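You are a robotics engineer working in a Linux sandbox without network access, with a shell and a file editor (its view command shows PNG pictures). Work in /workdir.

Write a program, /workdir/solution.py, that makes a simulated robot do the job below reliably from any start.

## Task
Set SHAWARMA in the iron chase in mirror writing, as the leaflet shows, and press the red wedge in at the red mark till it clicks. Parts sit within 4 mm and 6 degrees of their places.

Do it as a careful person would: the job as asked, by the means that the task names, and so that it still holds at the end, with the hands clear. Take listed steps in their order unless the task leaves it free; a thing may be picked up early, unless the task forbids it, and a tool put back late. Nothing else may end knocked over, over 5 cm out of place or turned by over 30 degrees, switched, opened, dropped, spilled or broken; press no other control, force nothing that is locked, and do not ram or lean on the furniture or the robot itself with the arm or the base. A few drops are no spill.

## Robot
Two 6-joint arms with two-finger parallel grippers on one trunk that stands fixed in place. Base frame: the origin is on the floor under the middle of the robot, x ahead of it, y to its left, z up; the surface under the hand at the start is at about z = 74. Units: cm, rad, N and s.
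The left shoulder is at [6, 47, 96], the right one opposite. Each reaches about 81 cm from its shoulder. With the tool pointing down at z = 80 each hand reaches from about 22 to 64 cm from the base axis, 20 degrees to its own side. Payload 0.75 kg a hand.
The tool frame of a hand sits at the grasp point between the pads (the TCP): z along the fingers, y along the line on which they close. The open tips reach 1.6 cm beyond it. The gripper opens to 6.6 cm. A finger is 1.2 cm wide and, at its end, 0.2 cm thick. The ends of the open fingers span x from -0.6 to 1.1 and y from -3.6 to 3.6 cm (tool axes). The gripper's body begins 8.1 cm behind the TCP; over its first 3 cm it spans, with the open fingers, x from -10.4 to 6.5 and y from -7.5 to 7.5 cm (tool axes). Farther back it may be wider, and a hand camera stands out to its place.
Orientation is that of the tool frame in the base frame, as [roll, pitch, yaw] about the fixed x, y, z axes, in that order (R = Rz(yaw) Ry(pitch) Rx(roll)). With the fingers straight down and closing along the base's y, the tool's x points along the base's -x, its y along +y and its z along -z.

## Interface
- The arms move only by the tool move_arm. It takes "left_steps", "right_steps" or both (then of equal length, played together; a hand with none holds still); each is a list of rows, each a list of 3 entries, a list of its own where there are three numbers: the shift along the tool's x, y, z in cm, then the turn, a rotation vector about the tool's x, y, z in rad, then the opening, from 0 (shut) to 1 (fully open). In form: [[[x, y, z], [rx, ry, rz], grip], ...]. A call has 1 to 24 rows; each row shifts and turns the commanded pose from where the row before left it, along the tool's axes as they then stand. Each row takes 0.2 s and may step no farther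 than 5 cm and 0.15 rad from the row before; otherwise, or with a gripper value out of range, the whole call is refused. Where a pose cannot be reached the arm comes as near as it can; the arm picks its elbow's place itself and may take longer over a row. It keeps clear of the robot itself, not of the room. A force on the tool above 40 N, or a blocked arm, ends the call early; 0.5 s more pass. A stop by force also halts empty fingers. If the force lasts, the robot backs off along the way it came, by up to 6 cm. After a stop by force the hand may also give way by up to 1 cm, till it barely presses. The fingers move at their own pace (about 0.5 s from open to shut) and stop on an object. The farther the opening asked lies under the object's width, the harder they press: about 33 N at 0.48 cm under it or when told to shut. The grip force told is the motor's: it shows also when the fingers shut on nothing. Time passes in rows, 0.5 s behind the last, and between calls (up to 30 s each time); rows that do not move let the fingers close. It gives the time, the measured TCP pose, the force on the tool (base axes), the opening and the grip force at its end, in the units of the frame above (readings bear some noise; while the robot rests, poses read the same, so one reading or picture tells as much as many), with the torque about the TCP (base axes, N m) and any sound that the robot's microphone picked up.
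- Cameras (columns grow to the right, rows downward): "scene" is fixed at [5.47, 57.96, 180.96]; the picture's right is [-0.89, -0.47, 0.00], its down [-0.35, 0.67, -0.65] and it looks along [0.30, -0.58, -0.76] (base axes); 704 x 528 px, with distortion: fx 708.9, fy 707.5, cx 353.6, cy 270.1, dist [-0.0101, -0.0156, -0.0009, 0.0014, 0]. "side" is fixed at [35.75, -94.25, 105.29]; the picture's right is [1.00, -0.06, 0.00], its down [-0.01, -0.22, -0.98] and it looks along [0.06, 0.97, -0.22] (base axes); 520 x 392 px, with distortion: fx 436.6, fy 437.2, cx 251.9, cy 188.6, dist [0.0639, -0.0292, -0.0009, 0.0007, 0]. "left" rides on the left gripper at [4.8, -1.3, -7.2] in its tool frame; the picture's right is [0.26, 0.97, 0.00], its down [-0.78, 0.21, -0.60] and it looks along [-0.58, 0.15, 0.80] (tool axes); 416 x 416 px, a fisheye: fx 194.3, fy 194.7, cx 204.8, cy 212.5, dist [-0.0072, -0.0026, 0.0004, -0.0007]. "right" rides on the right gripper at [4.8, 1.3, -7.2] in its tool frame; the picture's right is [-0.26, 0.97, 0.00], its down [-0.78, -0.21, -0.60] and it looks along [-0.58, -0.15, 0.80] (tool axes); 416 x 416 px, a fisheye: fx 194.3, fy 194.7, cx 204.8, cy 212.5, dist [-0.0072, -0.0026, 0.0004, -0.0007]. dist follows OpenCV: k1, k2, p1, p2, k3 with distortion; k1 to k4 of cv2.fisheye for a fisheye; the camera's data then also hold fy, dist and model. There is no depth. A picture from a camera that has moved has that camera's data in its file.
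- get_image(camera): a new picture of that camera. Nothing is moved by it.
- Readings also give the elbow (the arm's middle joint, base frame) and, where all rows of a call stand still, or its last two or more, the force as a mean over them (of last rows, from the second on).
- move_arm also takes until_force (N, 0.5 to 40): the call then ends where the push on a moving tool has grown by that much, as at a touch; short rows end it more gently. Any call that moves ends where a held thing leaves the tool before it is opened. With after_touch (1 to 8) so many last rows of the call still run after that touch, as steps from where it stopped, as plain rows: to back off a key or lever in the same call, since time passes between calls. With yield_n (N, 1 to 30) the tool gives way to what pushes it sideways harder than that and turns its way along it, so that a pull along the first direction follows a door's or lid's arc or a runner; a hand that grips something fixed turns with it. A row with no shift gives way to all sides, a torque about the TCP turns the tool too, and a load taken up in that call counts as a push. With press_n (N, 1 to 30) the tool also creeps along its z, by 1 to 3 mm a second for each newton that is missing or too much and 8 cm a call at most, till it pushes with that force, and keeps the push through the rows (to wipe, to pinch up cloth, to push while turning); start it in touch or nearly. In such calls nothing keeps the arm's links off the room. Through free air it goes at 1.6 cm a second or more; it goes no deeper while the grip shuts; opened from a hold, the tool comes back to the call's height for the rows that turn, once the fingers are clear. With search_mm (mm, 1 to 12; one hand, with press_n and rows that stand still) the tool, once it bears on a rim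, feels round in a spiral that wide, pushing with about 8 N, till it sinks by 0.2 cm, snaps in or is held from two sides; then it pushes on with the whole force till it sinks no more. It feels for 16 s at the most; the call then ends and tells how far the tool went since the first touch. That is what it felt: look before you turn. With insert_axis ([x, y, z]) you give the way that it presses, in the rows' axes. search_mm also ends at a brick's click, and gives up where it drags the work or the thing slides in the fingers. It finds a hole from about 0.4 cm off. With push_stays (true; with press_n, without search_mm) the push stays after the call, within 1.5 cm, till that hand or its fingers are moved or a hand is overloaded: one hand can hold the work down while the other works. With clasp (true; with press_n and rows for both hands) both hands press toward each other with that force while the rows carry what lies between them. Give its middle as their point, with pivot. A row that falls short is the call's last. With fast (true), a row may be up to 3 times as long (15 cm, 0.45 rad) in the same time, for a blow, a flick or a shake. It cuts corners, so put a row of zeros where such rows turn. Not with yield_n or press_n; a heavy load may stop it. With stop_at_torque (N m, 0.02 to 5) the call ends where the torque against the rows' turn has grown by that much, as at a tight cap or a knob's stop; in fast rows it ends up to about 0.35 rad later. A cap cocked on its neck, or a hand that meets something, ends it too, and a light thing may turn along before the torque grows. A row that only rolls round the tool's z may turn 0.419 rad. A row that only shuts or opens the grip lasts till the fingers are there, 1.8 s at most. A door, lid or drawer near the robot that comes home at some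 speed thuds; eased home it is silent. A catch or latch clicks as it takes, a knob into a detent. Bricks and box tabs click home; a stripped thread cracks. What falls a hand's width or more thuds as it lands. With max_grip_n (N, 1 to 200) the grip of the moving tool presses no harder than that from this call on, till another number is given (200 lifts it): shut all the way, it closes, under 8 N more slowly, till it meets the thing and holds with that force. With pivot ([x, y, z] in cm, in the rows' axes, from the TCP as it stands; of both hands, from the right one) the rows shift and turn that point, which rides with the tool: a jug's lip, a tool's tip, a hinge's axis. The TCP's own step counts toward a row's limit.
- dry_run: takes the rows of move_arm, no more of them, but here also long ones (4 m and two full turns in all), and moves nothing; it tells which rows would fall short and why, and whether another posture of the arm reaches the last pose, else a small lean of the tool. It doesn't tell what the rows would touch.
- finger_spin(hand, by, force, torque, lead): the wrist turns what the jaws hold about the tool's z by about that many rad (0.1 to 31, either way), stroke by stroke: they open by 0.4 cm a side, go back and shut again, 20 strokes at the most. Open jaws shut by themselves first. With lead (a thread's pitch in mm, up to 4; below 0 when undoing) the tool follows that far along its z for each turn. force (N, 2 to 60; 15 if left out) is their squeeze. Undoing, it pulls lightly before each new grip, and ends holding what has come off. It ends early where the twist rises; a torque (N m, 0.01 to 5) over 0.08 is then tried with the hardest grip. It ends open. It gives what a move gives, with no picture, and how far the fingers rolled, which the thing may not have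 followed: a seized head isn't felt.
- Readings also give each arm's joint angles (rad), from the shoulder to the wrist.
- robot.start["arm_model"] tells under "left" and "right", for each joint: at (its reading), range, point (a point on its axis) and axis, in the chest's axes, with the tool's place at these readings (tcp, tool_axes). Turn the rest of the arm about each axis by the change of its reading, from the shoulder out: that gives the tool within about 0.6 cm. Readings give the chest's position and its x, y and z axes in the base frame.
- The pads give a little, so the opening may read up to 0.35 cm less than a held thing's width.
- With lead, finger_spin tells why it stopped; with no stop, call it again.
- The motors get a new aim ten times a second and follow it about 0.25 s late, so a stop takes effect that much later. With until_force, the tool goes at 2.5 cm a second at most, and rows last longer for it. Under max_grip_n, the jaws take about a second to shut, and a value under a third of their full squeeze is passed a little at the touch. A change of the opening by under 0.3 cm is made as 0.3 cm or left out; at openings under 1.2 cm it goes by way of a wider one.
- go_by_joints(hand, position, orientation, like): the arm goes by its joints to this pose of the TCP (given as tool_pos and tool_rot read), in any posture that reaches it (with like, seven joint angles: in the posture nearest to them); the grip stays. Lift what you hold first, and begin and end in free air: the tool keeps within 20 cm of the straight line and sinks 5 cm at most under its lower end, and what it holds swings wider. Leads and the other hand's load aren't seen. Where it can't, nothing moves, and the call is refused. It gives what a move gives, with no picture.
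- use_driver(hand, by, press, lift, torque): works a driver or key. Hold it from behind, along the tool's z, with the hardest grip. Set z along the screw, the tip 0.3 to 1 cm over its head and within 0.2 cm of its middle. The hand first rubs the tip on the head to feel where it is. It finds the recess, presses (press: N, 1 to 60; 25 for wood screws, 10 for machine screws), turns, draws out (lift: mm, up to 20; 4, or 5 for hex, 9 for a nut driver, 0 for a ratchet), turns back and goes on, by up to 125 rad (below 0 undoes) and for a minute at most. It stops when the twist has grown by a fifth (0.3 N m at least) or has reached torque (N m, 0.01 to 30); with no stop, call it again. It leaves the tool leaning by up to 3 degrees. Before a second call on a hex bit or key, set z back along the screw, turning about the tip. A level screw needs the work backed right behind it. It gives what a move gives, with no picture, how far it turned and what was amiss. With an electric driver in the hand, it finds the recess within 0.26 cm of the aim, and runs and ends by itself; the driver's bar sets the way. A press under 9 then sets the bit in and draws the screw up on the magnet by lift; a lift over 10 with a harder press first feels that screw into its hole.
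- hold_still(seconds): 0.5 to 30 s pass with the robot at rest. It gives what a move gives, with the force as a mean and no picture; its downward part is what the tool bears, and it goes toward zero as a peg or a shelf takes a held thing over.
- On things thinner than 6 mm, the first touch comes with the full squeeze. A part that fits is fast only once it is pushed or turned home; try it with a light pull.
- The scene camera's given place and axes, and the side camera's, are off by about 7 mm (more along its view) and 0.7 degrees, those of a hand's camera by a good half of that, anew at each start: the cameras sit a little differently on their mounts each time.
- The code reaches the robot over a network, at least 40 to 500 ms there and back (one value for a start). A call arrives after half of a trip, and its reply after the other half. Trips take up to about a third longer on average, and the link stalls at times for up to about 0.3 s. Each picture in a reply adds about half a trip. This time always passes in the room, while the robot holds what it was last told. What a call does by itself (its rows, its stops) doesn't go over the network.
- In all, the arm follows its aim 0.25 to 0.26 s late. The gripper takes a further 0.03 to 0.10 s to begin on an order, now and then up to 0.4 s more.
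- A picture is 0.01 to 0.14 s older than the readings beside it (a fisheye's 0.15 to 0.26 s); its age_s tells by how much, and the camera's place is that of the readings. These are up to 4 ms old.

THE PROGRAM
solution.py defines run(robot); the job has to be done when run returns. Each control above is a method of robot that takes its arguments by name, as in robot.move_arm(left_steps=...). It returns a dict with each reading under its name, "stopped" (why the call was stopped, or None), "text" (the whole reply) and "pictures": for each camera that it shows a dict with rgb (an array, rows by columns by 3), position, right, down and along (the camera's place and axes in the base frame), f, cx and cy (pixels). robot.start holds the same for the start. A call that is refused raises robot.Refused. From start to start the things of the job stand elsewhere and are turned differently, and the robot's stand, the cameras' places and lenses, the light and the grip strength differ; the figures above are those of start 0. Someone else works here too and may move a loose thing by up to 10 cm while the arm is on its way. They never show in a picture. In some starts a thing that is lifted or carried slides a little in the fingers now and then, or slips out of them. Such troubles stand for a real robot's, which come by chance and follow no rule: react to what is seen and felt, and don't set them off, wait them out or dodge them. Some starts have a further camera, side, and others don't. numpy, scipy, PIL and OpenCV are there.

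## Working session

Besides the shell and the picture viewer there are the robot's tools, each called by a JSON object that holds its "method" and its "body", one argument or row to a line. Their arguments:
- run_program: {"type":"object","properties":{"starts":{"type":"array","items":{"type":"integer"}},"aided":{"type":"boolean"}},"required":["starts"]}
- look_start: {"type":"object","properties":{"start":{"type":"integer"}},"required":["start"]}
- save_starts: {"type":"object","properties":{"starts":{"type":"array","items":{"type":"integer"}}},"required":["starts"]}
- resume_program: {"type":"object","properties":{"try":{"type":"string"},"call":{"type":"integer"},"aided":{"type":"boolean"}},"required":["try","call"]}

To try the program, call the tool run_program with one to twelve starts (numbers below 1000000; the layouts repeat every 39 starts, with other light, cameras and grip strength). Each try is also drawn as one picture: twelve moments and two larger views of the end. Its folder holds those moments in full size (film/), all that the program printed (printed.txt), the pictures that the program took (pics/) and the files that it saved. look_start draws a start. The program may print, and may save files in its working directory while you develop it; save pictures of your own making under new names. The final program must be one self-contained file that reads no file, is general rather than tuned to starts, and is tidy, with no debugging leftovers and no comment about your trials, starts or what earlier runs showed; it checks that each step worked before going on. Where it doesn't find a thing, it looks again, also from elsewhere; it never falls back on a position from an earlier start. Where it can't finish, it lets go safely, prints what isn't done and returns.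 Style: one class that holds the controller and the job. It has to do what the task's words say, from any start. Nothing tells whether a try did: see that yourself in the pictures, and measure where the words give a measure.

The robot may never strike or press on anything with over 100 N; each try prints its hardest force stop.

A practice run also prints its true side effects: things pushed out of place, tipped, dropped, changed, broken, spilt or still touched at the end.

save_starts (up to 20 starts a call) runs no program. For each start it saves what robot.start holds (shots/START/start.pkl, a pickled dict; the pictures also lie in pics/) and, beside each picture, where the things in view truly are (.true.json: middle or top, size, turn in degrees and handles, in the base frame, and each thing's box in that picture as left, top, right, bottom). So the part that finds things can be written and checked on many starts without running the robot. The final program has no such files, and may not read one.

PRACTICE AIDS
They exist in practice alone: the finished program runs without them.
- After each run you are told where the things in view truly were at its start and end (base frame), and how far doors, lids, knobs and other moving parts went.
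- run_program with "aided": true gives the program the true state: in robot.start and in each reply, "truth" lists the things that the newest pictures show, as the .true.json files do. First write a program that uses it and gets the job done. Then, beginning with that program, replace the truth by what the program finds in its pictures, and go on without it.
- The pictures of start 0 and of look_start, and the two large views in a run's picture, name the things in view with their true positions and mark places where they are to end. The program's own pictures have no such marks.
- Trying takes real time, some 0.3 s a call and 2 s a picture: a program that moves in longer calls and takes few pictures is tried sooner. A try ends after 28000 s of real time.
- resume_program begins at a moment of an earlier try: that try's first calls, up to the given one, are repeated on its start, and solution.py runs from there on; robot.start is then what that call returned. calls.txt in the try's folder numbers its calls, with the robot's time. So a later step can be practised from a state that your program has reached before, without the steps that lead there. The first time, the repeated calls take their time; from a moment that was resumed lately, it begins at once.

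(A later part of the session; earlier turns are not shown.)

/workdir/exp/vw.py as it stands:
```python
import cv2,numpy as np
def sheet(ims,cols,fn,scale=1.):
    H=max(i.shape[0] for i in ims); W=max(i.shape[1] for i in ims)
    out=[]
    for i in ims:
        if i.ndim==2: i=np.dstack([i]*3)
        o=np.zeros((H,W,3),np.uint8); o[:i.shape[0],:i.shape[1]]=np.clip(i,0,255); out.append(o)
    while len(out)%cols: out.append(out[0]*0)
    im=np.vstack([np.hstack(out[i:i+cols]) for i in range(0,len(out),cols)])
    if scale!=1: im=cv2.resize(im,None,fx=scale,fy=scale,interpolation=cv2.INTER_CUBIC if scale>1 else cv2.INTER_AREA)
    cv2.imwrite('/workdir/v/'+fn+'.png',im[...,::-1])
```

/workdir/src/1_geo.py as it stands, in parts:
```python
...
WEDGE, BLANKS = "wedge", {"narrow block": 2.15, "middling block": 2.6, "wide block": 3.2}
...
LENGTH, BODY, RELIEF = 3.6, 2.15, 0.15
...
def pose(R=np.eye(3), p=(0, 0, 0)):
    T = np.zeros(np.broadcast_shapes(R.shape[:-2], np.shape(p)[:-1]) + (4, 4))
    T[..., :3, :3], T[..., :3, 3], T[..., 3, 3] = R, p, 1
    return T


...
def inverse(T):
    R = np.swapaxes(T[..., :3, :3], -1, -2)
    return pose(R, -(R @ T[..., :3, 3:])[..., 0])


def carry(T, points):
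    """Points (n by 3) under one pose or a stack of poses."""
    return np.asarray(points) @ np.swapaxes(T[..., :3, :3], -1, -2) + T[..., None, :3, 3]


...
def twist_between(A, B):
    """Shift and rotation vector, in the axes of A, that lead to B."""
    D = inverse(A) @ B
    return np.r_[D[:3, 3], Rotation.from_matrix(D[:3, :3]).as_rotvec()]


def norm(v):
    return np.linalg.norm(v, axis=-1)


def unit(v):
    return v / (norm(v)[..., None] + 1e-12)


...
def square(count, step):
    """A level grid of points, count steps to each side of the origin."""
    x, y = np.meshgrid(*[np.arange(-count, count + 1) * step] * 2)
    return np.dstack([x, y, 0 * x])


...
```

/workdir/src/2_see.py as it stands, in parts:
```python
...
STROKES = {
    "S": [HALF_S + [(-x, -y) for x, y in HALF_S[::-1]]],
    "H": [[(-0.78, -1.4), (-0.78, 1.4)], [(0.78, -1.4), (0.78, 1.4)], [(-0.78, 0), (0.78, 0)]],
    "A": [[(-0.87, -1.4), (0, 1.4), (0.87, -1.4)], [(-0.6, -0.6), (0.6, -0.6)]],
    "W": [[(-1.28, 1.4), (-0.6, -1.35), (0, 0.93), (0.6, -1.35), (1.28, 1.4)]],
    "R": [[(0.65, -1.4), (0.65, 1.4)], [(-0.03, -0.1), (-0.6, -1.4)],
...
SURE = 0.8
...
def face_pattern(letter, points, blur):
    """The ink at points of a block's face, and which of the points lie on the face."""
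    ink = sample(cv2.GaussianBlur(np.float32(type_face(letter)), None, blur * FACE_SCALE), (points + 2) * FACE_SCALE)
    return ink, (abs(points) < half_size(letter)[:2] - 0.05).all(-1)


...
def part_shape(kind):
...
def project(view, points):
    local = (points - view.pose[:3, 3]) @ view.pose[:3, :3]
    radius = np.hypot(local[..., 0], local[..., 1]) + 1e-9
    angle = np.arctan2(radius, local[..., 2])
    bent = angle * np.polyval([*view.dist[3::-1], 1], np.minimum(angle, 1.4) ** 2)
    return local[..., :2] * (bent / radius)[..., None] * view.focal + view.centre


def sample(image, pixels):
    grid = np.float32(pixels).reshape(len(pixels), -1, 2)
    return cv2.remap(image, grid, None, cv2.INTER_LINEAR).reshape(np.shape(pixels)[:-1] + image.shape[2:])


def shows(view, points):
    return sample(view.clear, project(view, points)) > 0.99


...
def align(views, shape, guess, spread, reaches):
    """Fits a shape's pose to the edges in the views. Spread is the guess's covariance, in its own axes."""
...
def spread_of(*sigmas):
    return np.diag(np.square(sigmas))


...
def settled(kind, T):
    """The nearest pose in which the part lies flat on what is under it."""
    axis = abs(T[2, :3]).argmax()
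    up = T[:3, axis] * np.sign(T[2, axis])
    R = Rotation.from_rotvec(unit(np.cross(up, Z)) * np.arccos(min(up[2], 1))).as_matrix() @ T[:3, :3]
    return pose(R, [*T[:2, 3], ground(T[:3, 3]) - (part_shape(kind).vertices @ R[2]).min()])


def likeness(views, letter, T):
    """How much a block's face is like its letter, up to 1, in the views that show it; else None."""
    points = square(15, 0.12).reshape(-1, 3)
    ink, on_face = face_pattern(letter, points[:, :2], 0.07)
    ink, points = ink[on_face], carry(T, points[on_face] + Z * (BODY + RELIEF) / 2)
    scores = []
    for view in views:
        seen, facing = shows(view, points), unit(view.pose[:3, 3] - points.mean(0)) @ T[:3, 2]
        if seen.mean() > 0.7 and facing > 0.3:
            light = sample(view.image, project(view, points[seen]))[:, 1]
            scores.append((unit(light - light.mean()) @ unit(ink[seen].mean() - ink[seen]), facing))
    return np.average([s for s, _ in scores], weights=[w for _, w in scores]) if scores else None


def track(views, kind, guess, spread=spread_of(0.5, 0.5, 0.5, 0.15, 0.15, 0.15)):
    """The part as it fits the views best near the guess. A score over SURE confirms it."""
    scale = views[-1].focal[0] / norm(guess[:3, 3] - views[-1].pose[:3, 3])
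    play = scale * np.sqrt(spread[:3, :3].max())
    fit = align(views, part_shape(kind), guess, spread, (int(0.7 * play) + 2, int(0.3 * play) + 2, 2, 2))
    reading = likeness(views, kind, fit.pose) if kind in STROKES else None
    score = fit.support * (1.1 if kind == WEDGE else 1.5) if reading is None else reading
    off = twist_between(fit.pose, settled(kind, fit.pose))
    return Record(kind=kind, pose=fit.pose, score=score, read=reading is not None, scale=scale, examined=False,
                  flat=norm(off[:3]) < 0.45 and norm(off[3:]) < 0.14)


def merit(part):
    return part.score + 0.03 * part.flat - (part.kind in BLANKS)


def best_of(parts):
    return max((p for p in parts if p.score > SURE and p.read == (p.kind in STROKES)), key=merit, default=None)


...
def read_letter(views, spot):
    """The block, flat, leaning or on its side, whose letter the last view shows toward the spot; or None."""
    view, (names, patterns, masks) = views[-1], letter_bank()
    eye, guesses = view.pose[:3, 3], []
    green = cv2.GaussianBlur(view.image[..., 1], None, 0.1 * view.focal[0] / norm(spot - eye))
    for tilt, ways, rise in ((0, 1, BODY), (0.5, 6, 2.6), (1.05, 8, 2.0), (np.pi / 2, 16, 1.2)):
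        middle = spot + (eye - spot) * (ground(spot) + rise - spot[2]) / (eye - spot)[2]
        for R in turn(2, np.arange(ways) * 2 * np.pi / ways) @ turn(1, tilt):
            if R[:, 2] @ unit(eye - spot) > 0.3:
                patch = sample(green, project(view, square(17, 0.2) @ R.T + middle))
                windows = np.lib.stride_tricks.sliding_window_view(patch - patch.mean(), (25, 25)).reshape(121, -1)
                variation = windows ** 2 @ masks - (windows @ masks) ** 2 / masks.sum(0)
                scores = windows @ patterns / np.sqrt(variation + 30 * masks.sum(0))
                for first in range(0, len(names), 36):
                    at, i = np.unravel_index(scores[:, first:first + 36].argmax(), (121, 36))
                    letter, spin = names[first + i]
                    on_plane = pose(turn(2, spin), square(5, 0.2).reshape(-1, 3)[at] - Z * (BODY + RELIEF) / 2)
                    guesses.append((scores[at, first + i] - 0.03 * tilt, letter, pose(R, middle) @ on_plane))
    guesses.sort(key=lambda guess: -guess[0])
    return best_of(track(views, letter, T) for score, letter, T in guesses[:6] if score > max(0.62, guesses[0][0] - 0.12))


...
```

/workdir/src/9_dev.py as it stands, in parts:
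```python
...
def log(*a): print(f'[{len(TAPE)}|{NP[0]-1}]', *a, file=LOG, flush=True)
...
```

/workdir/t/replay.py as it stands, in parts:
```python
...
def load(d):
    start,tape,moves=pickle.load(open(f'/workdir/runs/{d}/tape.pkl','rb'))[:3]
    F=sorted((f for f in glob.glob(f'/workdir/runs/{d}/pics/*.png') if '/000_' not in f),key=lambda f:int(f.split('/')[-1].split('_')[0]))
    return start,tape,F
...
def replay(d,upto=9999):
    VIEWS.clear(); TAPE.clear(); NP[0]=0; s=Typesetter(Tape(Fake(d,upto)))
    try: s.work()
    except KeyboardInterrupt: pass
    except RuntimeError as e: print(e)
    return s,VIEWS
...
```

View /workdir/v/s.png

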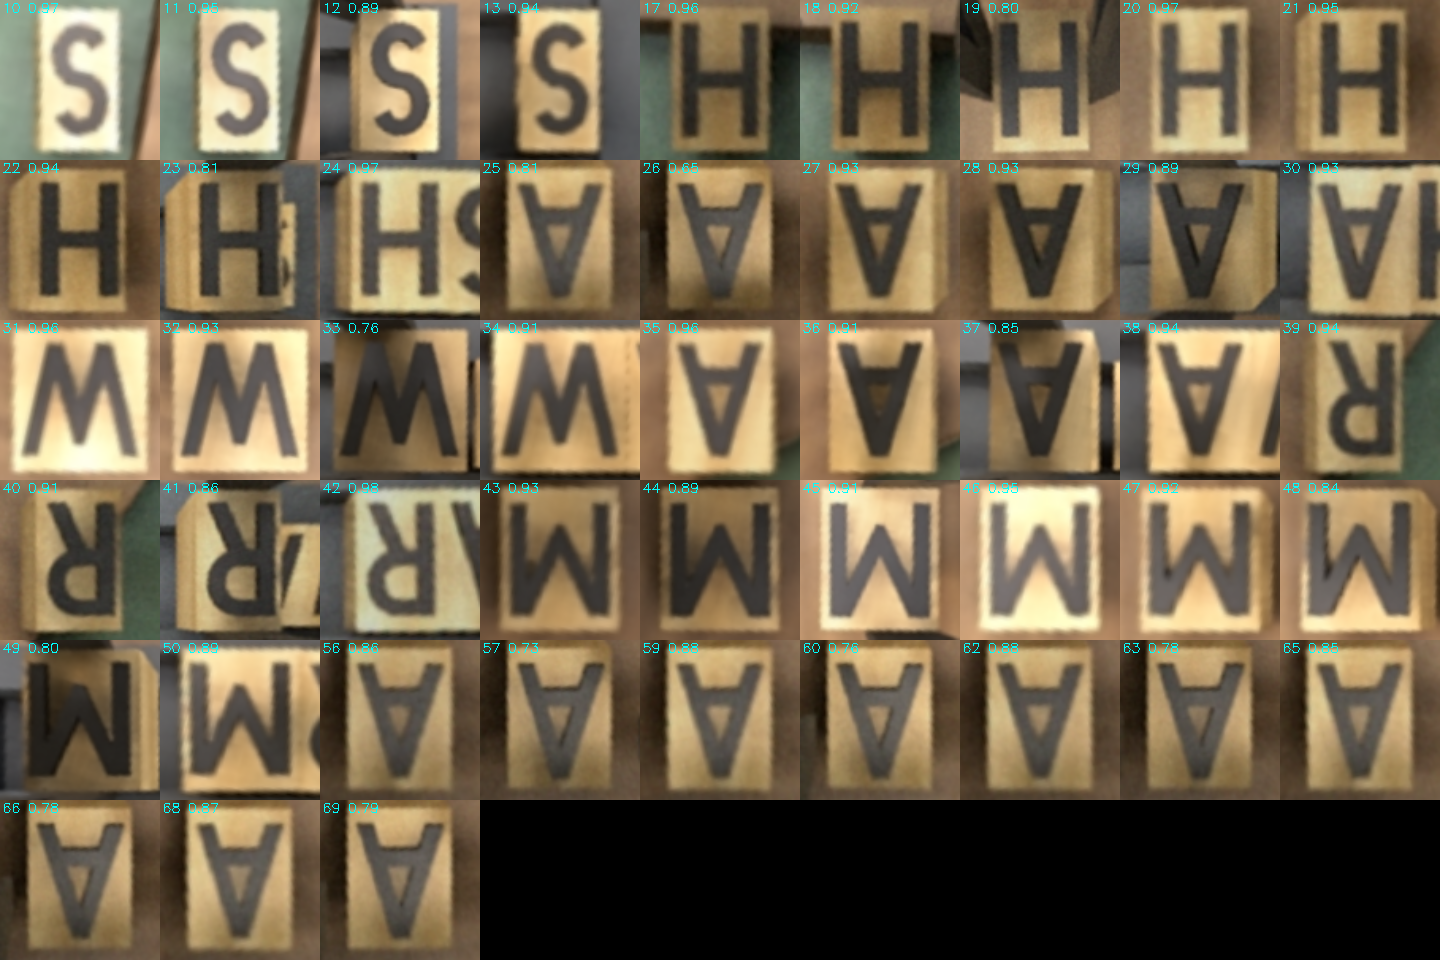

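```bash
cd /workdir; cat > t/r3.py <<'E'
exec(open('t/replay.py').read())
T_=pickle.load(open('t/close.pkl','rb'))
def variants(view,letter,T):
    points = square(15, 0.12).reshape(-1, 3)
    ink, on_face = face_pattern(letter, points[:, :2], 0.07)
    ink, loc = ink[on_face], points[on_face]
    P=carry(T, loc + Z * (BODY + RELIEF) / 2)
    seen=shows(view,P); c=sample(view.image,project(view,P[seen])); ink=ink[seen]; loc=loc[seen]
    L=np.log(c+6)
    A1=np.ones((len(loc),1)); A2=np.c_[A1,loc[:,:2]]; A3=np.c_[A2,loc[:,:2]**2,loc[:,0]*loc[:,1]]
    def ncc(a,A):
        r=lambda v:v-A@np.linalg.lstsq(A,v,rcond=None)[0]
        return -unit(r(a))@unit(r(ink))
    return [ncc(c[:,1],A1),ncc(L[:,0],A1),ncc(L[:,0],A2),ncc(L[:,0]-L[:,2],A1),ncc(L[:,0]-.5*L[:,2],A1),ncc(L[:,0]-.5*L[:,2],A2),ncc(L[:,0]-.65*L[:,2],A1),ncc(c[:,0]-.5*c[:,2],A2)]
R=[]
for i,v,k,T,sc in T_:
    if k in STROKES:
        R.append(variants(v,k,T))
        if min(R[-1])<.8: print(i,k,np.array(R[-1]))
R=np.array(R); print(R.mean(0),R.min(0))
E
python t/r3.py; cat t/c2.py
```

```text
10 S [0.97 0.96 0.96 0.1  0.93 0.94 0.88 0.96]
11 S [0.95 0.96 0.96 0.6  0.95 0.95 0.92 0.96]
13 S [0.94 0.96 0.97 0.79 0.96 0.96 0.95 0.97]
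19 H [0.8  0.87 0.97 0.92 0.93 0.97 0.94 0.97]
24 H [0.97 0.96 0.97 0.71 0.95 0.95 0.94 0.97]
26 A [0.65 0.75 0.88 0.93 0.91 0.96 0.95 0.92]
30 A [0.93 0.96 0.97 0.77 0.97 0.96 0.95 0.96]
31 W [0.96 0.96 0.97 0.52 0.94 0.94 0.91 0.97]
33 W [0.76 0.88 0.94 0.94 0.94 0.97 0.96 0.92]
42 R [0.98 0.98 0.98 0.41 0.96 0.96 0.92 0.98]
46 M [0.95 0.96 0.97 0.66 0.96 0.96 0.94 0.97]
49 M [0.8  0.85 0.88 0.81 0.91 0.93 0.92 0.89]
50 M [0.89 0.93 0.95 0.8  0.95 0.95 0.94 0.94]
57 A [0.73 0.82 0.9  0.94 0.93 0.96 0.95 0.93]
60 A [0.76 0.85 0.94 0.94 0.94 0.98 0.96 0.96]
63 A [0.78 0.85 0.92 0.94 0.94 0.96 0.96 0.94]
66 A [0.78 0.86 0.94 0.95 0.95 0.98 0.97 0.95]
69 A [0.79 0.87 0.93 0.94 0.95 0.97 0.96 0.95]
[0.88 0.93 0.95 0.83 0.95 0.96 0.95 0.96] [0.65 0.75 0.86 0.1  0.9  0.91 0.88 0.88]
import pickle,time,sys
exec(open('src/1_geo.py').read()); exec(open('src/2_see.py').read()); exec(open('exp/vw.py').read())
np.set_printoptions(precision=3,suppress=True,linewidth=200)
VV=[v for v in pickle.load(open('t/views.pkl','rb')) if (v.s,v.h) not in((27,'left'),(0,'right'))]
res=[];bad=[];t0=time.time();n=0;ns=0
def crop(v,p,txt):
    u,w=project(v,p).astype(int); im=np.pad(v.image,((40,40),(40,40),(0,0)))[w:w+80,u:u+80]; im=cv2.resize(im,(200,200),interpolation=cv2.INTER_CUBIC).clip(0,255).astype(np.uint8)
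    cv2.putText(im,txt,(2,14),0,.45,(255,255,255),1); bad.append(im)
for v in VV[::2]:
    v.image=np.float32(v.image); v.clear=np.float32(v.clear); n+=1
    K={9:(38.5,-3),27:(43.5,2),37:(48.5,-3),38:(43.5,-8),0:(53.5,-8),34:(43.5,-8)}[v.s]; K=np.array([*K,75.2])
    eye=v.pose[:3,3]; h=eye[2]-2
    c,val,pts=from_above(v,2,eye,min(1.5*h,32),10); val&=within(BOARD,pts,9)
    sp=ink_spots(c,val,pts); ns+=len(sp)
    D=find_parts([v],True)
    tr=[t for t in v.truth if 'block' in t['name'] or 'wedge' in t['name']]
    for t in tr:
        p=np.array(t['centre'])-K; L=t['name'][7].upper() if 'block' in t['name'] else WEDGE; m=[d for d in D if norm(d.pose[:3,3]-p)<2]
        for d in m: d.used=1
        good=norm((p-eye)[:2])<1.1*h and shows(v,p+corners([[-2,-2,0],[2,2,1.2]])).all()
        if m:
            d=m[0]; e=d.pose[:3,3]+d.pose[:3,2]*(.825 if L==WEDGE else .075)-p; tilt=np.degrees(np.arccos(d.pose[2,2])); ye=(np.degrees(heading(d.pose[:3,0]))-t['yaw']+90)%180-90 if L in ('S','H','N',WEDGE) else (np.degrees(heading(d.pose[:3,0]))-t['yaw']+180)%360-180
            if t['tilt']: ye=0
            if d.kind!=L or abs(tilt-t['tilt'])>8 or abs(ye)>5: crop(v,p,f'{L[:2]}>{d.kind[:2]} {d.score:.2f} t{tilt:.0f}/{t["tilt"]} y{ye:.0f}')
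            else: res.append([*e,tilt-t['tilt'],ye,d.score,norm(p-eye),t['tilt']])
        elif good: crop(v,p,f'miss {L} t{t["tilt"]} '+str(min(norm(unit(s-eye)-unit(p+Z-eye))*norm(p-eye) for s in sp+[Z*99]).round(1)))
    for d in D:
        if not hasattr(d,'used'): crop(v,d.pose[:3,3],f'false {d.kind} {d.score:.2f} z{d.pose[2,3]:.1f}')
    v.image=v.clear=0
res=np.array(res); print(n,ns,len(res),len(bad),(time.time()-t0)/n)
for k in (res[:,6]<17,res[:,6]>=17,res[:,7]>0): print(k.sum(),np.percentile(res[k],[0,5,50,95,100],axis=0))
sheet(bad[:54],9,'s')
```

```bash
cd /workdir; python t/c2.py | head -3; python - <<'E'
s=open('src/2_see.py').read()
old=s[s.index("def likeness("):s.index("def track(")]
new='''def woodiness(colours):
    """High on bare wood and low on ink, in glare and in shadow."""
    return np.log(colours + 6) @ np.float32([1, 0, -0.5])


def likeness(views, letter, T):
    """How much a block's face is like its letter, up to 1, in the views that show it; else None."""
    points = square(15, 0.12).reshape(-1, 3) + Z * (BODY + RELIEF) / 2
    ink, on_face = face_pattern(letter, points[:, :2], 0.07)
    scores = []
    for view in views:
        seen, facing = on_face & shows(view, carry(T, points)), unit((inverse(T) @ view.pose)[:3, 3] - Z * BODY / 2)[2]
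        if seen.sum() > 0.7 * on_face.sum() and facing > 0.3:
            both = np.c_[woodiness(sample(view.image, project(view, carry(T, points[seen])))), -ink[seen]]
            shading = points[seen] @ np.linalg.lstsq(points[seen], both, rcond=None)[0]
            scores.append((np.dot(*unit((both - shading).T)), facing))
    return np.average([s for s, _ in scores], weights=[w for _, w in scores]) if scores else None


'''
s=s.replace(old,new)
open('src/2_see.py','w').write(s)
E
python t/c2.py; cp src/2_see.py /tmp/see_a.py
python - <<'E'
s=open('/workdir/src/2_see.py').read()
s=s.replace("green = cv2.GaussianBlur(view.image[..., 1], None, 0.1 * view.focal[0] / norm(spot - eye))","light = cv2.GaussianBlur(woodiness(view.image), None, 0.1 * view.focal[0] / norm(spot - eye))").replace("patch = sample(green, project","patch = sample(light, project").replace("variation + 30 * masks","variation + 1e-3 * masks")
open('/workdir/src/2_see.py','w').write(s)
E
python t/c2.py
```

```text
155 512 304 46 0.32104130098896644
80 [[-0.146 -0.149 -0.084 -2.317 -1.251  0.836 10.478  0.   ]
 [-0.108 -0.084 -0.036  0.43  -0.567  0.875 12.553  0.   ]
155 512 302 45 0.31003878039698446
82 [[-0.146 -0.149 -0.084 -4.92  -1.409  0.907 10.478  0.   ]
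 [-0.107 -0.083 -0.046  0.272 -1.027  0.929 12.566  0.   ]
 [-0.011  0.013  0.098  1.788  0.037  0.966 14.91   0.   ]
 [ 0.086  0.097  0.227  5.444  0.938  0.984 16.816  0.   ]
 [ 0.1    0.19   0.34   7.507  2.232  1.03  16.962 90.   ]]
220 [[-0.316 -0.572 -0.432 -2.248 -3.812  0.8   17.04   0.   ]
 [-0.143 -0.336 -0.272  0.709 -1.47   0.846 17.492  0.   ]
 [ 0.033 -0.012  0.033  2.226 -0.107  0.947 22.38   0.   ]
 [ 0.295  0.168  0.3    5.621  1.475  0.978 32.549  0.   ]
 [ 0.621  0.311  0.465  7.859  3.323  1.05  39.931 90.   ]]
7 [[-0.004 -0.174 -0.152 -4.92   0.     0.9   14.073 26.   ]
 [-0.003 -0.167 -0.132 -4.139  0.     0.903 14.102 26.   ]
 [ 0.066  0.04  -0.056 -0.195  0.     0.931 21.035 68.   ]
 [ 0.209  0.076  0.086  0.738  0.     1.    31.315 90.   ]
 [ 0.262  0.085  0.104  0.767  0.     1.018 34.146 90.   ]]
155 512 302 47 0.32075867037619316
82 [[-0.146 -0.149 -0.294 -4.92  -1.409  0.907 10.478  0.   ]
 [-0.109 -0.095 -0.056  0.443 -1.041  0.929 12.566  0.   ]
 [-0.008  0.013  0.098  1.825  0.057  0.967 14.91   0.   ]
 [ 0.088  0.106  0.246  6.354  0.943  0.985 16.816  0.   ]
 [ 0.173  0.19   0.304  7.999  2.245  1.03  16.962 90.   ]]
220 [[-0.316 -0.572 -0.432 -2.248 -3.812  0.8   17.04   0.   ]
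 [-0.145 -0.336 -0.24   0.766 -1.539  0.846 17.492  0.   ]
 [ 0.031 -0.01   0.036  2.363 -0.105  0.947 22.44   0.   ]
 [ 0.304  0.2    0.302  5.766  1.479  0.978 32.549  0.   ]
 [ 0.769  0.36   0.729  7.859  3.334  1.05  39.931 90.   ]]
7 [[-0.004 -0.174 -0.152 -4.92   0.     0.9   14.073 26.   ]
 [-0.003 -0.167 -0.132 -4.139  0.     0.903 14.102 26.   ]
 [ 0.066  0.04  -0.056 -0.195  0.     0.931 21.035 68.   ]
 [ 0.209  0.076  0.086  0.738  0.     1.    31.315 90.   ]
 [ 0.262  0.085  0.104  0.767  0.     1.018 34.146 90.   ]]
```

View /workdir/v/s.png

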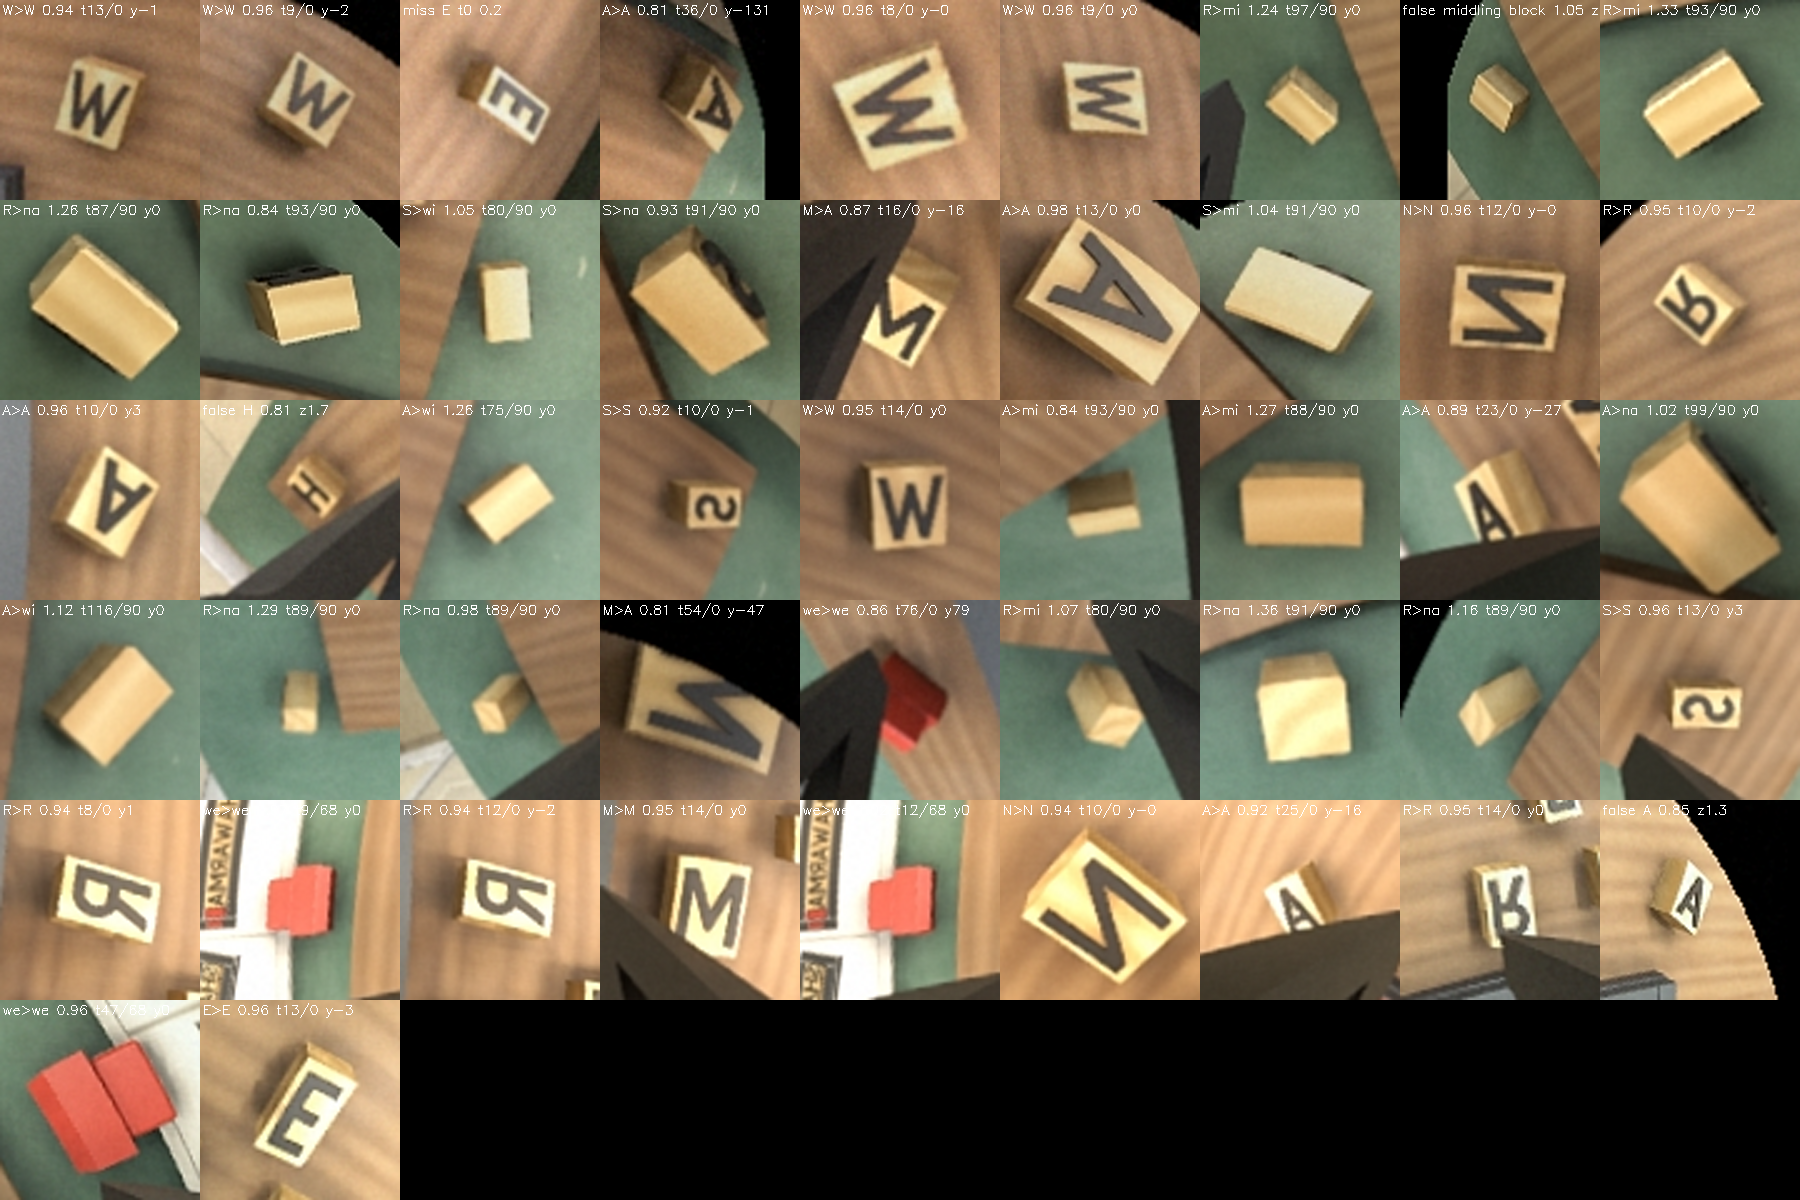

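```bash
cd /workdir; cat summ.py; python summ.py | cut -c1-250 | head -60
```

```text
import json,pickle,numpy as np
for s in range(40):
    st=pickle.load(open(f'shots/{s}/start.pkl','rb'))
    th={}
    best=None
    for c in st['pictures']:
        t=json.load(open(f'shots/{s}/pics/000_{c}.true.json'))['things']
        if best is None or len(t)>len(best): best=t
    print('START',s,list(st['pictures']),st['left_tool_pos'],st['right_tool_pos'],st['chest position'],st['pictures']['scene']['position'],st['pictures']['scene']['rgb'].shape,st['pictures']['scene']['f'])
    print('   ','; '.join(f"{t['name'].replace('letter ','').replace(' block','')} {t['centre'][0]},{t['centre'][1]},{t['centre'][2]} y{t['yaw']:.0f}"+(f" TILT{t['tilt']}" if t['tilt'] else '') for t in best))
START 0 ['scene', 'right', 'left', 'side'] [35.17, 4.09, 96.56] [36.15, -38.33, 100.38] [0.02, 0.01, 95.98] [  5.47  57.96 180.96] (528, 704, 3) 708.9
    s 41.9,17.4,76.3 y-65; h 35.2,-21.3,76.3 y10; a 59.6,-40.7,75.8 y-12 TILT25; w 62.8,-12.5,76.3 y0; a 39.9,-2.6,76.3 y-97; r 50.5,-41.1,75.1 y-126; m 36.0,-31.5,76.3 y55; a 46.3,5.9,76.3 y-34; red wedge 55.4,-34.7,77.1 y142; e 40.5,-8.0,76.3 y-85;
START 1 ['scene', 'right', 'left', 'side'] [28.12, 7.19, 108.14] [36.68, -20.05, 103.79] [-0.0, 0.01, 95.98] [-13.03  98.63 208.21] (528, 704, 3) 708.9
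    s 33.8,24.3,76.3 y166; h 29.5,17.3,76.3 y147; a 47.5,-20.9,76.3 y-30; w 32.8,-22.8,76.3 y92; a 43.3,13.0,76.3 y-97; r 60.1,-16.3,76.3 y73; m 55.4,-23.9,76.3 y-87; a 52.8,17.6,76.3 y30; red wedge 53.5,-29.0,77.1 y-90; e 35.5,-3.0,76.3 y-85; iron c
START 2 ['scene', 'right', 'left', 'side'] [27.89, 7.9, 108.24] [35.94, -21.51, 104.17] [-0.0, 0.01, 96.02] [ 50.14  45.7  159.46] (528, 704, 3) 539.2
    s 53.5,4.2,76.3 y24; h 35.1,-14.2,76.3 y-116; a 46.5,-36.5,75.3 y165 TILT90; w 58.5,-6.2,76.0 y-114 TILT26; a 37.7,23.5,76.3 y174; r 52.6,-30.7,76.3 y-76; m 42.2,-26.3,76.3 y-170; a 38.5,16.3,76.3 y-100; red wedge 50.8,-12.9,77.1 y-96; e 30.5,-3.
START 3 ['scene', 'right', 'left', 'side'] [32.24, 14.69, 101.01] [32.45, -14.27, 105.14] [0.01, -0.0, 96.0] [ -8.06 126.64 193.81] (528, 704, 3) 708.9
    s 28.4,7.8,76.3 y126; h 31.6,33.0,76.3 y-28; a 53.3,-9.9,76.3 y-84; w 41.8,31.0,76.3 y-110; a 52.5,16.7,76.3 y149; r 57.4,-14.5,76.3 y110; m 40.6,-7.1,76.3 y142; a 54.0,7.9,76.3 y4; red wedge 52.3,-16.4,77.1 y-152; e 30.5,12.0,76.3 y-85; iron cha
START 4 ['scene', 'right', 'left', 'side'] [30.64, 17.77, 108.65] [27.56, -8.98, 105.86] [-0.01, 0.01, 96.01] [ 20.84  72.45 136.43] (528, 704, 3) 624.0
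    s 52.9,22.0,76.3 y100; h 27.6,-2.9,76.3 y63; a 53.6,-7.7,76.3 y-57; w 33.6,15.0,76.3 y169; a 42.8,19.8,76.3 y-2; r 31.3,-30.3,75.8 y-131 TILT27; m 31.2,7.7,76.3 y43; a 27.2,20.0,76.3 y100; red wedge 56.2,-21.6,77.1 y-11; e 30.5,2.0,76.3 y-85; iro
START 5 ['scene', 'right', 'left', 'side'] [31.46, 16.35, 107.94] [38.83, -15.51, 96.67] [0.0, 0.01, 96.0] [ 65.61 -70.21 136.77] (528, 704, 3) 637.8
    s 38.8,30.1,75.1 y81; h 54.2,-22.4,75.7 y87 TILT23; a 43.7,-28.9,76.3 y-173; w 34.1,16.9,76.3 y70; a 51.0,19.9,76.3 y-65; r 34.4,-33.2,76.3 y-125; m 49.2,-0.6,76.3 y149; a 22.5,4.3,76.3 y90; red wedge 46.3,-17.4,77.1 y-127; iron chase 38.5,-3.0,7
START 6 ['scene', 'right', 'left', 'side'] [34.66, 7.09, 96.62] [32.24, -14.65, 101.12] [-0.0, -0.01, 96.0] [ 70.49 -45.35 160.53] (528, 704, 3) 526.7
    s 59.6,14.6,76.3 y-150; h 33.0,13.0,76.3 y-102; a 31.1,-23.7,76.3 y10; w 63.7,-6.8,75.9 y45 TILT22; a 50.9,30.3,75.3 y16 TILT90; r 46.6,-19.7,76.3 y6; m 38.0,-27.1,76.3 y-85; a 44.0,14.1,76.3 y127; red wedge 55.6,-20.8,77.1 y-23; e 35.5,-3.0,76.3
START 7 ['scene', 'right', 'left', 'side'] [34.31, 8.52, 96.67] [30.02, -18.84, 108.0] [-0.01, -0.0, 95.99] [ 71.47 -37.56 162.77] (528, 704, 3) 549.0
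    s 56.3,7.7,76.3 y46; h 26.4,18.9,76.3 y88; a 39.4,-19.7,76.3 y-42; w 26.2,3.0,76.3 y-48; a 39.4,30.0,75.1 y-175; r 54.9,-12.6,76.3 y149; m 54.3,-31.8,76.3 y-144; a 30.7,25.2,76.3 y-144; red wedge 57.1,-19.6,77.1 y-97; e 30.5,-3.0,76.3 y-85; iron 
START 8 ['scene', 'right', 'left', 'side'] [31.59, 16.01, 106.0] [33.32, -11.88, 100.9] [-0.01, 0.01, 96.01] [-21.84 -41.91 143.16] (528, 704, 3) 647.1
    s 27.9,39.7,75.0 y16 TILT90; h 47.2,-6.7,76.3 y-73; a 30.3,-5.7,76.3 y174; w 21.9,-4.0,76.3 y25; a 49.0,5.9,76.3 y-51; r 49.6,-18.6,76.3 y-36; m 23.0,-22.1,76.3 y-82; a 52.0,15.5,76.3 y-74; red wedge 45.4,-1.3,77.1 y25; iron chase 38.5,7.0,76.3 y
START 9 ['scene', 'right', 'left', 'side'] [34.97, 5.28, 96.59] [36.1, -27.08, 106.14] [-0.0, 0.01, 96.01] [ 19.89 -78.07 140.34] (528, 704, 3) 700.4
    s 49.5,0.0,76.3 y-174; h 20.2,5.2,76.3 y153; a 47.6,-18.0,76.3 y-14; w 30.2,15.0,76.3 y80; a 20.8,23.9,76.3 y-14; r 31.4,-31.7,76.3 y-29; m 22.8,-20.2,76.3 y73; a 21.2,14.3,76.3 y108; red wedge 44.4,-25.7,77.1 y-109; iron chase 38.5,-3.0,76.3 y-9
START 10 ['scene', 'right', 'left', 'side'] [26.11, 12.72, 107.67] [37.19, -19.18, 102.08] [-0.0, -0.01, 96.01] [ 24.18  75.37 140.5 ] (528, 704, 3) 606.6
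    s 27.3,26.9,76.3 y137; h 31.2,20.4,76.3 y-178; a 58.4,-24.1,76.0 y-85 TILT36; w 52.5,-8.1,76.3 y-124; a 35.5,-7.0,76.3 y-20; r 37.9,-19.9,76.3 y-161; m 52.2,10.2,76.3 y15; a 25.6,5.5,76.3 y-3; red wedge 55.1,-0.3,77.1 y167; e 30.5,2.0,76.3 y-85; 
START 11 ['scene', 'right', 'left', 'side'] [27.43, 9.58, 105.62] [37.28, -19.02, 101.76] [0.01, -0.01, 96.0] [ 23.96  68.42 151.83] (528, 704, 3) 626.2
    s 28.8,30.2,76.3 y19; h 37.0,26.8,76.3 y90; a 50.9,3.5,76.3 y117; w 56.7,-5.0,76.3 y172; a 32.9,-3.7,76.3 y97; r 40.2,-15.5,76.3 y-142; m 35.3,-22.2,76.3 y-161; a 42.9,31.8,76.3 y-2; red wedge 52.2,-19.2,77.1 y46; e 30.5,7.0,76.3 y-85; iron chase
START 12 ['scene', 'right', 'left', 'side'] [32.57, 14.07, 104.32] [37.08, -19.47, 103.18] [-0.0, 0.01, 95.99] [ 35.44  62.77 154.5 ] (528, 704, 3) 708.9
    s 28.7,17.7,76.3 y175; h 31.9,4.4,76.3 y119; a 57.5,3.5,76.3 y175; w 37.2,-28.4,76.3 y134; a 39.5,7.8,76.3 y104; r 31.2,-10.5,76.3 y-173; m 56.4,-16.1,76.3 y27; a 40.5,14.1,76.3 y-108; red wedge 50.8,-26.9,77.1 y-179; e 35.5,-3.0,76.3 y-85; iron 
START 13 ['scene', 'right', 'left', 'side'] [28.01, 7.64, 107.93] [31.69, -15.84, 108.47] [0.01, 0.01, 96.0] [ 23.52  71.79 137.24] (528, 704, 3) 606.5
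    s 31.6,14.2,76.3 y92; h 52.6,-8.4,76.3 y-60; a 35.2,-26.8,76.3 y165; w 34.0,22.9,76.3 y6; a 32.7,29.3,76.3 y-169; r 36.8,-8.2,76.3 y-16; m 50.4,-28.9,76.3 y156; a 55.8,10.5,76.3 y-161; red wedge 51.4,-0.2,77.1 y56; e 30.5,2.0,76.3 y-85; iron chas
START 14 ['scene', 'right', 'left', 'side'] [35.37, 1.44, 96.47] [38.73, -36.21, 105.55] [-0.01, -0.01, 96.02] [ -2.32  62.78 192.39] (528, 704, 3) 708.9
    s 46.3,29.0,75.9 y-180 TILT33; h 53.4,8.0,76.3 y-47; a 26.9,-17.3,76.3 y157; w 33.3,27.7,76.3 y35; a 54.0,-14.1,76.3 y-81; r 25.1,-2.3,76.3 y173; m 40.4,-36.1,75.7 y-131 TILT17; a 35.4,-20.1,76.3 y38; red wedge 45.1,-31.1,77.1 y175; e 30.5,-3.0,7
START 15 ['scene', 'right', 'left', 'side'] [33.52, 11.33, 103.46] [39.55, -47.03, 103.02] [0.0, -0.0, 95.99] [  5.74  69.71 139.01] (528, 704, 3) 612.4
    s 43.4,26.3,76.3 y122; h 52.0,18.2,76.3 y-160; a 25.0,-5.8,76.3 y6; w 41.8,-14.3,76.3 y-71; a 53.6,7.8,75.9 y-122 TILT26; r 26.2,1.4,76.3 y-123; m 30.9,-11.6,76.3 y43; a 20.2,27.6,76.3 y144; red wedge 51.4,-22.6,77.1 y18; iron chase 38.5,7.0,76.3
START 16 ['scene', 'right', 'left', 'side'] [35.02, 5.24, 96.55] [35.73, -29.23, 103.11] [-0.01, 0.02, 96.0] [ -0.64 -97.11 154.57] (528, 704, 3) 708.9
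    s 39.7,12.5,76.3 y-105; h 36.0,-23.9,76.3 y49; a 55.2,-26.3,75.1 y-159; w 58.8,14.0,76.3 y82; a 59.7,-6.0,76.3 y90; r 51.0,-13.1,76.3 y-158; m 45.1,-25.8,75.1 y96; a 35.5,-9.0,76.3 y-33; red wedge 57.2,-21.3,77.1 y-70; e 35.5,7.0,76.3 y-85; type 
START 17 ['scene', 'right', 'left', 'side'] [34.31, 8.78, 102.5] [36.0, -29.52, 108.11] [0.01, 0.0, 96.0] [ -7.32 -37.48 159.54] (528, 704, 3) 708.9
    s 46.9,14.0,76.3 y119; h 48.9,7.7,76.3 y-26; a 38.0,-23.1,76.3 y33; w 24.7,18.3,76.3 y-43; a 30.7,5.7,76.3 y-158; r 22.4,-12.7,76.3 y117; m 51.4,-31.8,76.3 y71; a 30.2,27.6,76.3 y-168; red wedge 46.8,-21.1,77.1 y134; iron chase 38.5,-3.0,76.3 y-9
START 18 ['scene', 'right', 'left', 'side'] [31.79, 15.67, 104.61] [32.28, -14.51, 100.87] [-0.0, -0.01, 96.0] [ 76.19  46.45 156.99] (528, 704, 3) 512.5
    s 52.5,28.7,76.3 y-92; h 50.8,14.3,76.3 y-111; a 30.1,0.9,76.3 y39; w 56.9,15.0,76.3 y162; a 52.6,21.8,76.3 y3; r 56.9,6.2,76.3 y106; m 24.7,-16.5,76.3 y154; a 28.2,32.7,76.3 y-179; red wedge 53.0,-23.8,77.1 y-50; e 30.5,7.0,76.3 y-85; iron chase
START 19 ['scene', 'right', 'left', 'side'] [43.81, 31.23, 99.38] [34.63, -7.41, 102.12] [-0.0, 0.01, 95.99] [ 56.75  80.43 184.01] (528, 704, 3) 708.9
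    s 31.5,33.5,76.3 y69; h 55.7,-2.9,76.3 y50; a 53.2,2.9,76.3 y-150; w 26.8,21.9,76.3 y159; a 41.5,27.6,76.3 y12; r 38.4,-23.6,76.3 y148; m 41.4,-13.2,76.3 y-123; a 41.3,40.0,75.1 y-7; red wedge 56.3,-13.4,77.1 y-159; n 48.0,33.0,76.3 y-97; e 30.5,
START 20 ['scene', 'right', 'left', 'side'] [35.34, 0.71, 96.51] [38.34, -37.92, 107.66] [-0.0, 0.01, 96.0] [-15.21  72.56 174.27] (528, 704, 3) 708.9
    s 49.4,20.6,76.3 y-123; h 37.0,-26.1,76.3 y-31; a 49.3,-27.9,76.3 y-46; w 34.0,15.5,76.3 y-156; a 51.8,-4.9,76.3 y-77; r 30.7,-8.7,76.3 y-4; m 24.2,-33.8,76.3 y-30; a 33.4,26.5,76.3 y-67; red wedge 48.3,-36.5,75.9 y14; iron chase 38.5,-3.0,76.3 y
START 21 ['scene', 'right', 'left', 'side'] [28.97, 1.39, 104.57] [39.54, -40.93, 105.51] [0.01, -0.01, 95.99] [ -32.03 -101.22  208.88] (528, 704, 3) 708.9
    s 30.7,20.4,76.3 y95; h 22.6,-32.0,76.3 y-145; a 53.2,-24.1,76.1 y116 TILT33; w 48.5,-4.1,76.3 y29; a 36.8,13.3,76.3 y-178; r 37.0,-28.0,76.3 y43; m 32.1,-40.7,75.1 y-87; a 48.2,4.6,76.3 y-126; red wedge 51.7,-38.1,77.1 y162; e 25.5,-8.0,76.3 y-8
START 22 ['scene', 'right', 'left', 'side'] [26.15, 12.55, 108.78] [34.42, -8.03, 96.67] [-0.01, -0.01, 96.0] [ 12.66  79.51 135.76] (528, 704, 3) 613.7
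    s 46.9,42.9,76.3 y-2; h 35.1,7.4,76.3 y-163; a 55.5,-1.4,76.3 y-160; w 31.6,41.6,76.3 y-166; a 53.6,11.7,76.3 y-131; r 45.5,-5.9,76.3 y128; m 44.5,-20.7,75.8 y170 TILT25; a 24.7,9.6,76.3 y27; red wedge 52.8,-12.1,77.1 y100; e 30.5,12.0,76.3 y-85;
START 23 ['scene', 'right', 'left', 'side'] [35.36, 0.22, 96.51] [40.85, -38.08, 108.78] [-0.0, 0.01, 95.99] [ 72.5  -73.02 138.88] (528, 704, 3) 627.0
    s 35.4,11.7,76.3 y150; h 45.2,-19.7,76.3 y-29; a 56.1,-33.6,76.3 y-106; w 56.2,13.7,76.3 y20; a 54.1,-4.9,76.3 y147; r 25.1,-6.4,76.3 y96; m 35.1,-19.2,76.3 y54; a 28.0,10.3,76.3 y-25; red wedge 45.2,-36.0,75.9 y-74; e 30.5,-3.0,76.3 y-85; iron c
START 24 ['scene', 'right', 'left', 'side'] [31.74, 15.74, 104.91] [33.58, -11.13, 101.99] [-0.03, 0.0, 95.99] [ 25.26  79.86 144.55] (528, 704, 3) 575.3
    s 30.5,28.5,76.3 y152; h 61.3,11.3,76.3 y134; a 37.9,-10.8,76.3 y179; w 40.9,18.8,76.3 y-120; a 34.2,20.8,76.3 y-164; r 33.1,4.1,76.3 y-83; m 52.4,-8.0,76.3 y110; a 57.7,25.5,76.3 y58; red wedge 57.8,-18.6,77.1 y124; e 35.5,12.0,76.3 y-85; type k
START 25 ['scene', 'right', 'left', 'side'] [32.94, 12.92, 102.03] [27.65, -8.81, 106.66] [-0.01, -0.0, 95.98] [  7.84  71.97 137.85] (528, 704, 3) 685.5
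    s 51.6,22.5,76.3 y-29; h 47.9,14.3,76.3 y-123; a 48.1,-17.9,76.3 y97; w 31.5,9.2,76.3 y-89; a 31.4,19.2,76.3 y-51; r 49.4,-25.9,76.3 y-169; m 32.2,-19.0,76.3 y-140; a 26.9,35.1,75.1 y55; red wedge 49.8,-4.3,77.1 y-127; iron chase 38.5,2.0,76.3 y-
START 26 ['scene', 'right', 'left', 'side'] [27.84, 8.17, 107.52] [42.49, -26.95, 99.64] [0.01, 0.0, 96.01] [ -2.15 104.56 152.88] (528, 704, 3) 708.9
    s 29.1,16.9,76.3 y136; h 33.9,23.5,76.3 y170; a 27.7,-26.2,75.1 y-131; w 22.0,33.6,76.3 y121; a 55.4,-4.3,75.3 y22 TILT90; r 34.7,-13.4,76.3 y91; m 53.3,-22.1,76.1 y62 TILT29; a 52.1,5.0,76.3 y-76; red wedge 43.7,-23.9,77.1 y165; e 25.5,7.0,76.3 
START 27 ['scene', 'right', 'left', 'side'] [26.69, 11.44, 107.57] [33.53, -11.4, 99.77] [-0.01, 0.01, 96.0] [ 10.47  70.31 144.59] (528, 704, 3) 595.7
    s 29.7,35.9,75.0 y-34 TILT90; h 55.1,-20.1,76.3 y162; a 51.7,7.5,76.3 y-163; w 35.8,18.4,76.3 y54; a 28.8,15.5,76.3 y46; r 40.4,-32.7,75.1 y25 TILT90; m 52.0,-12.8,76.3 y-80; a 39.5,32.6,76.3 y71; red wedge 52.0,-27.5,77.1 y38; e 30.5,2.0,76.3 y-
START 28 ['scene', 'right', 'left', 'side'] [35.2, 3.29, 96.53] [38.82, -33.37, 107.1] [0.01, -0.0, 95.99] [ 67.99 -84.18 135.97] (528, 704, 3) 675.8
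    s 56.4,-5.6,76.3 y-69; h 34.1,0.9,76.3 y-4; a 41.3,-41.9,75.3 y73 TILT90; w 52.3,-13.2,76.3 y-9; a 29.9,11.0,76.3 y-130; r 25.5,-31.0,76.3 y-99; m 36.9,-31.1,76.3 y-20; a 52.3,3.9,76.3 y-133; red wedge 54.0,-27.4,77.1 y-13; e 30.5,-8.0,76.3 y-85;
START 29 ['scene', 'right', 'left', 'side'] [36.65, 29.46, 105.0] [39.3, -61.54, 102.21] [-0.0, 0.0, 96.0] [ 73.97  59.88 152.92] (528, 704, 3) 577.4
    s 59.9,24.6,75.0 y-3 TILT90; h 57.4,-5.3,76.3 y7; a 51.8,23.8,76.3 y155; w 52.5,1.8,76.3 y-23; a 43.1,41.7,76.3 y166; r 40.5,-21.2,75.1 y75; m 31.1,-11.8,76.3 y53; a 24.8,35.8,76.3 y-20; red wedge 53.4,8.9,77.1 y148; n 48.0,38.0,76.3 y-97; e 30.5
```

```bash
cd /workdir; python - <<'E'
s=open('src/2_see.py').read()
old=s[s.index("def track("):s.index("def merit(")]
new='''def track(views, kind, guess, spread=spread_of(0.5, 0.5, 0.5, 0.15, 0.15, 0.15)):
    """The part as it fits the views best near the guess, flat if that fits as well. A score over SURE confirms it."""
    scale = views[-1].focal[0] / norm(guess[:3, 3] - views[-1].pose[:3, 3])
    play = scale * np.sqrt(spread[:3, :3].max())
    fit = free = align(views, part_shape(kind), guess, spread, (int(0.7 * play) + 2, int(0.3 * play) + 2, 2, 2))
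    level = settled(kind, free.pose)
    off, upward = twist_between(free.pose, level), abs(level[2, :3]) > 0.7
    if norm(off[:3]) < 0.8 and norm(off[3:]) < 0.27:
        spread = spread_of(*np.where(upward, 0.06, 0.5), *np.where(upward, 0.15, 0.005))
        flat = align(views, part_shape(kind), level, spread, (int(0.3 * scale) + 2, 3, 2, 2))
        if flat.found > 0.85 * free.found and abs(flat.pose[2, 3] - level[2, 3]) < 0.35:
            fit = flat
    reading = likeness(views, kind, fit.pose) if kind in STROKES else None
    score = fit.support * (1.1 if kind == WEDGE else 1.5) if reading is None else reading
    return Record(kind=kind, pose=fit.pose, score=score, read=reading is not None, scale=scale, examined=False,
                  flat=fit is not free)


'''
s=s.replace(old,new)
open('src/2_see.py','w').write(s)
E
python t/c2.py
```

```text
155 512 316 35 0.411961640081098
84 [[-0.114 -0.149 -0.084 -4.92  -1.017  0.908 10.478  0.   ]
 [-0.057 -0.055  0.004  0.021 -0.525  0.919 12.577  0.   ]
 [-0.005  0.015  0.064  0.16   0.     0.966 14.844  0.   ]
 [ 0.066  0.073  0.106  0.307  0.575  0.983 16.81   0.   ]
 [ 0.089  0.091  0.148  0.438  1.017  1.03  16.962 90.   ]]
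232 [[-0.136 -0.253 -0.027 -0.16  -2.382  0.805 17.04   0.   ]
 [-0.063 -0.111  0.011  0.016 -1.081  0.849 17.478  0.   ]
 [ 0.004 -0.002  0.051  0.081 -0.056  0.945 22.482  0.   ]
 [ 0.102  0.063  0.086  0.204  0.912  0.975 32.433  0.   ]
 [ 0.197  0.126  0.106  2.809  3.133  1.032 39.523 90.   ]]
7 [[-0.004 -0.149 -0.084 -4.92   0.     0.887 14.073 26.   ]
 [-0.003 -0.143 -0.076 -4.139  0.     0.891 14.102 26.   ]
 [ 0.047  0.009 -0.004 -0.006  0.     0.923 21.035 68.   ]
 [ 0.119  0.076  0.086  0.738  0.     0.95  31.315 90.   ]
 [ 0.136  0.085  0.104  0.767  0.     0.958 34.146 90.   ]]
```

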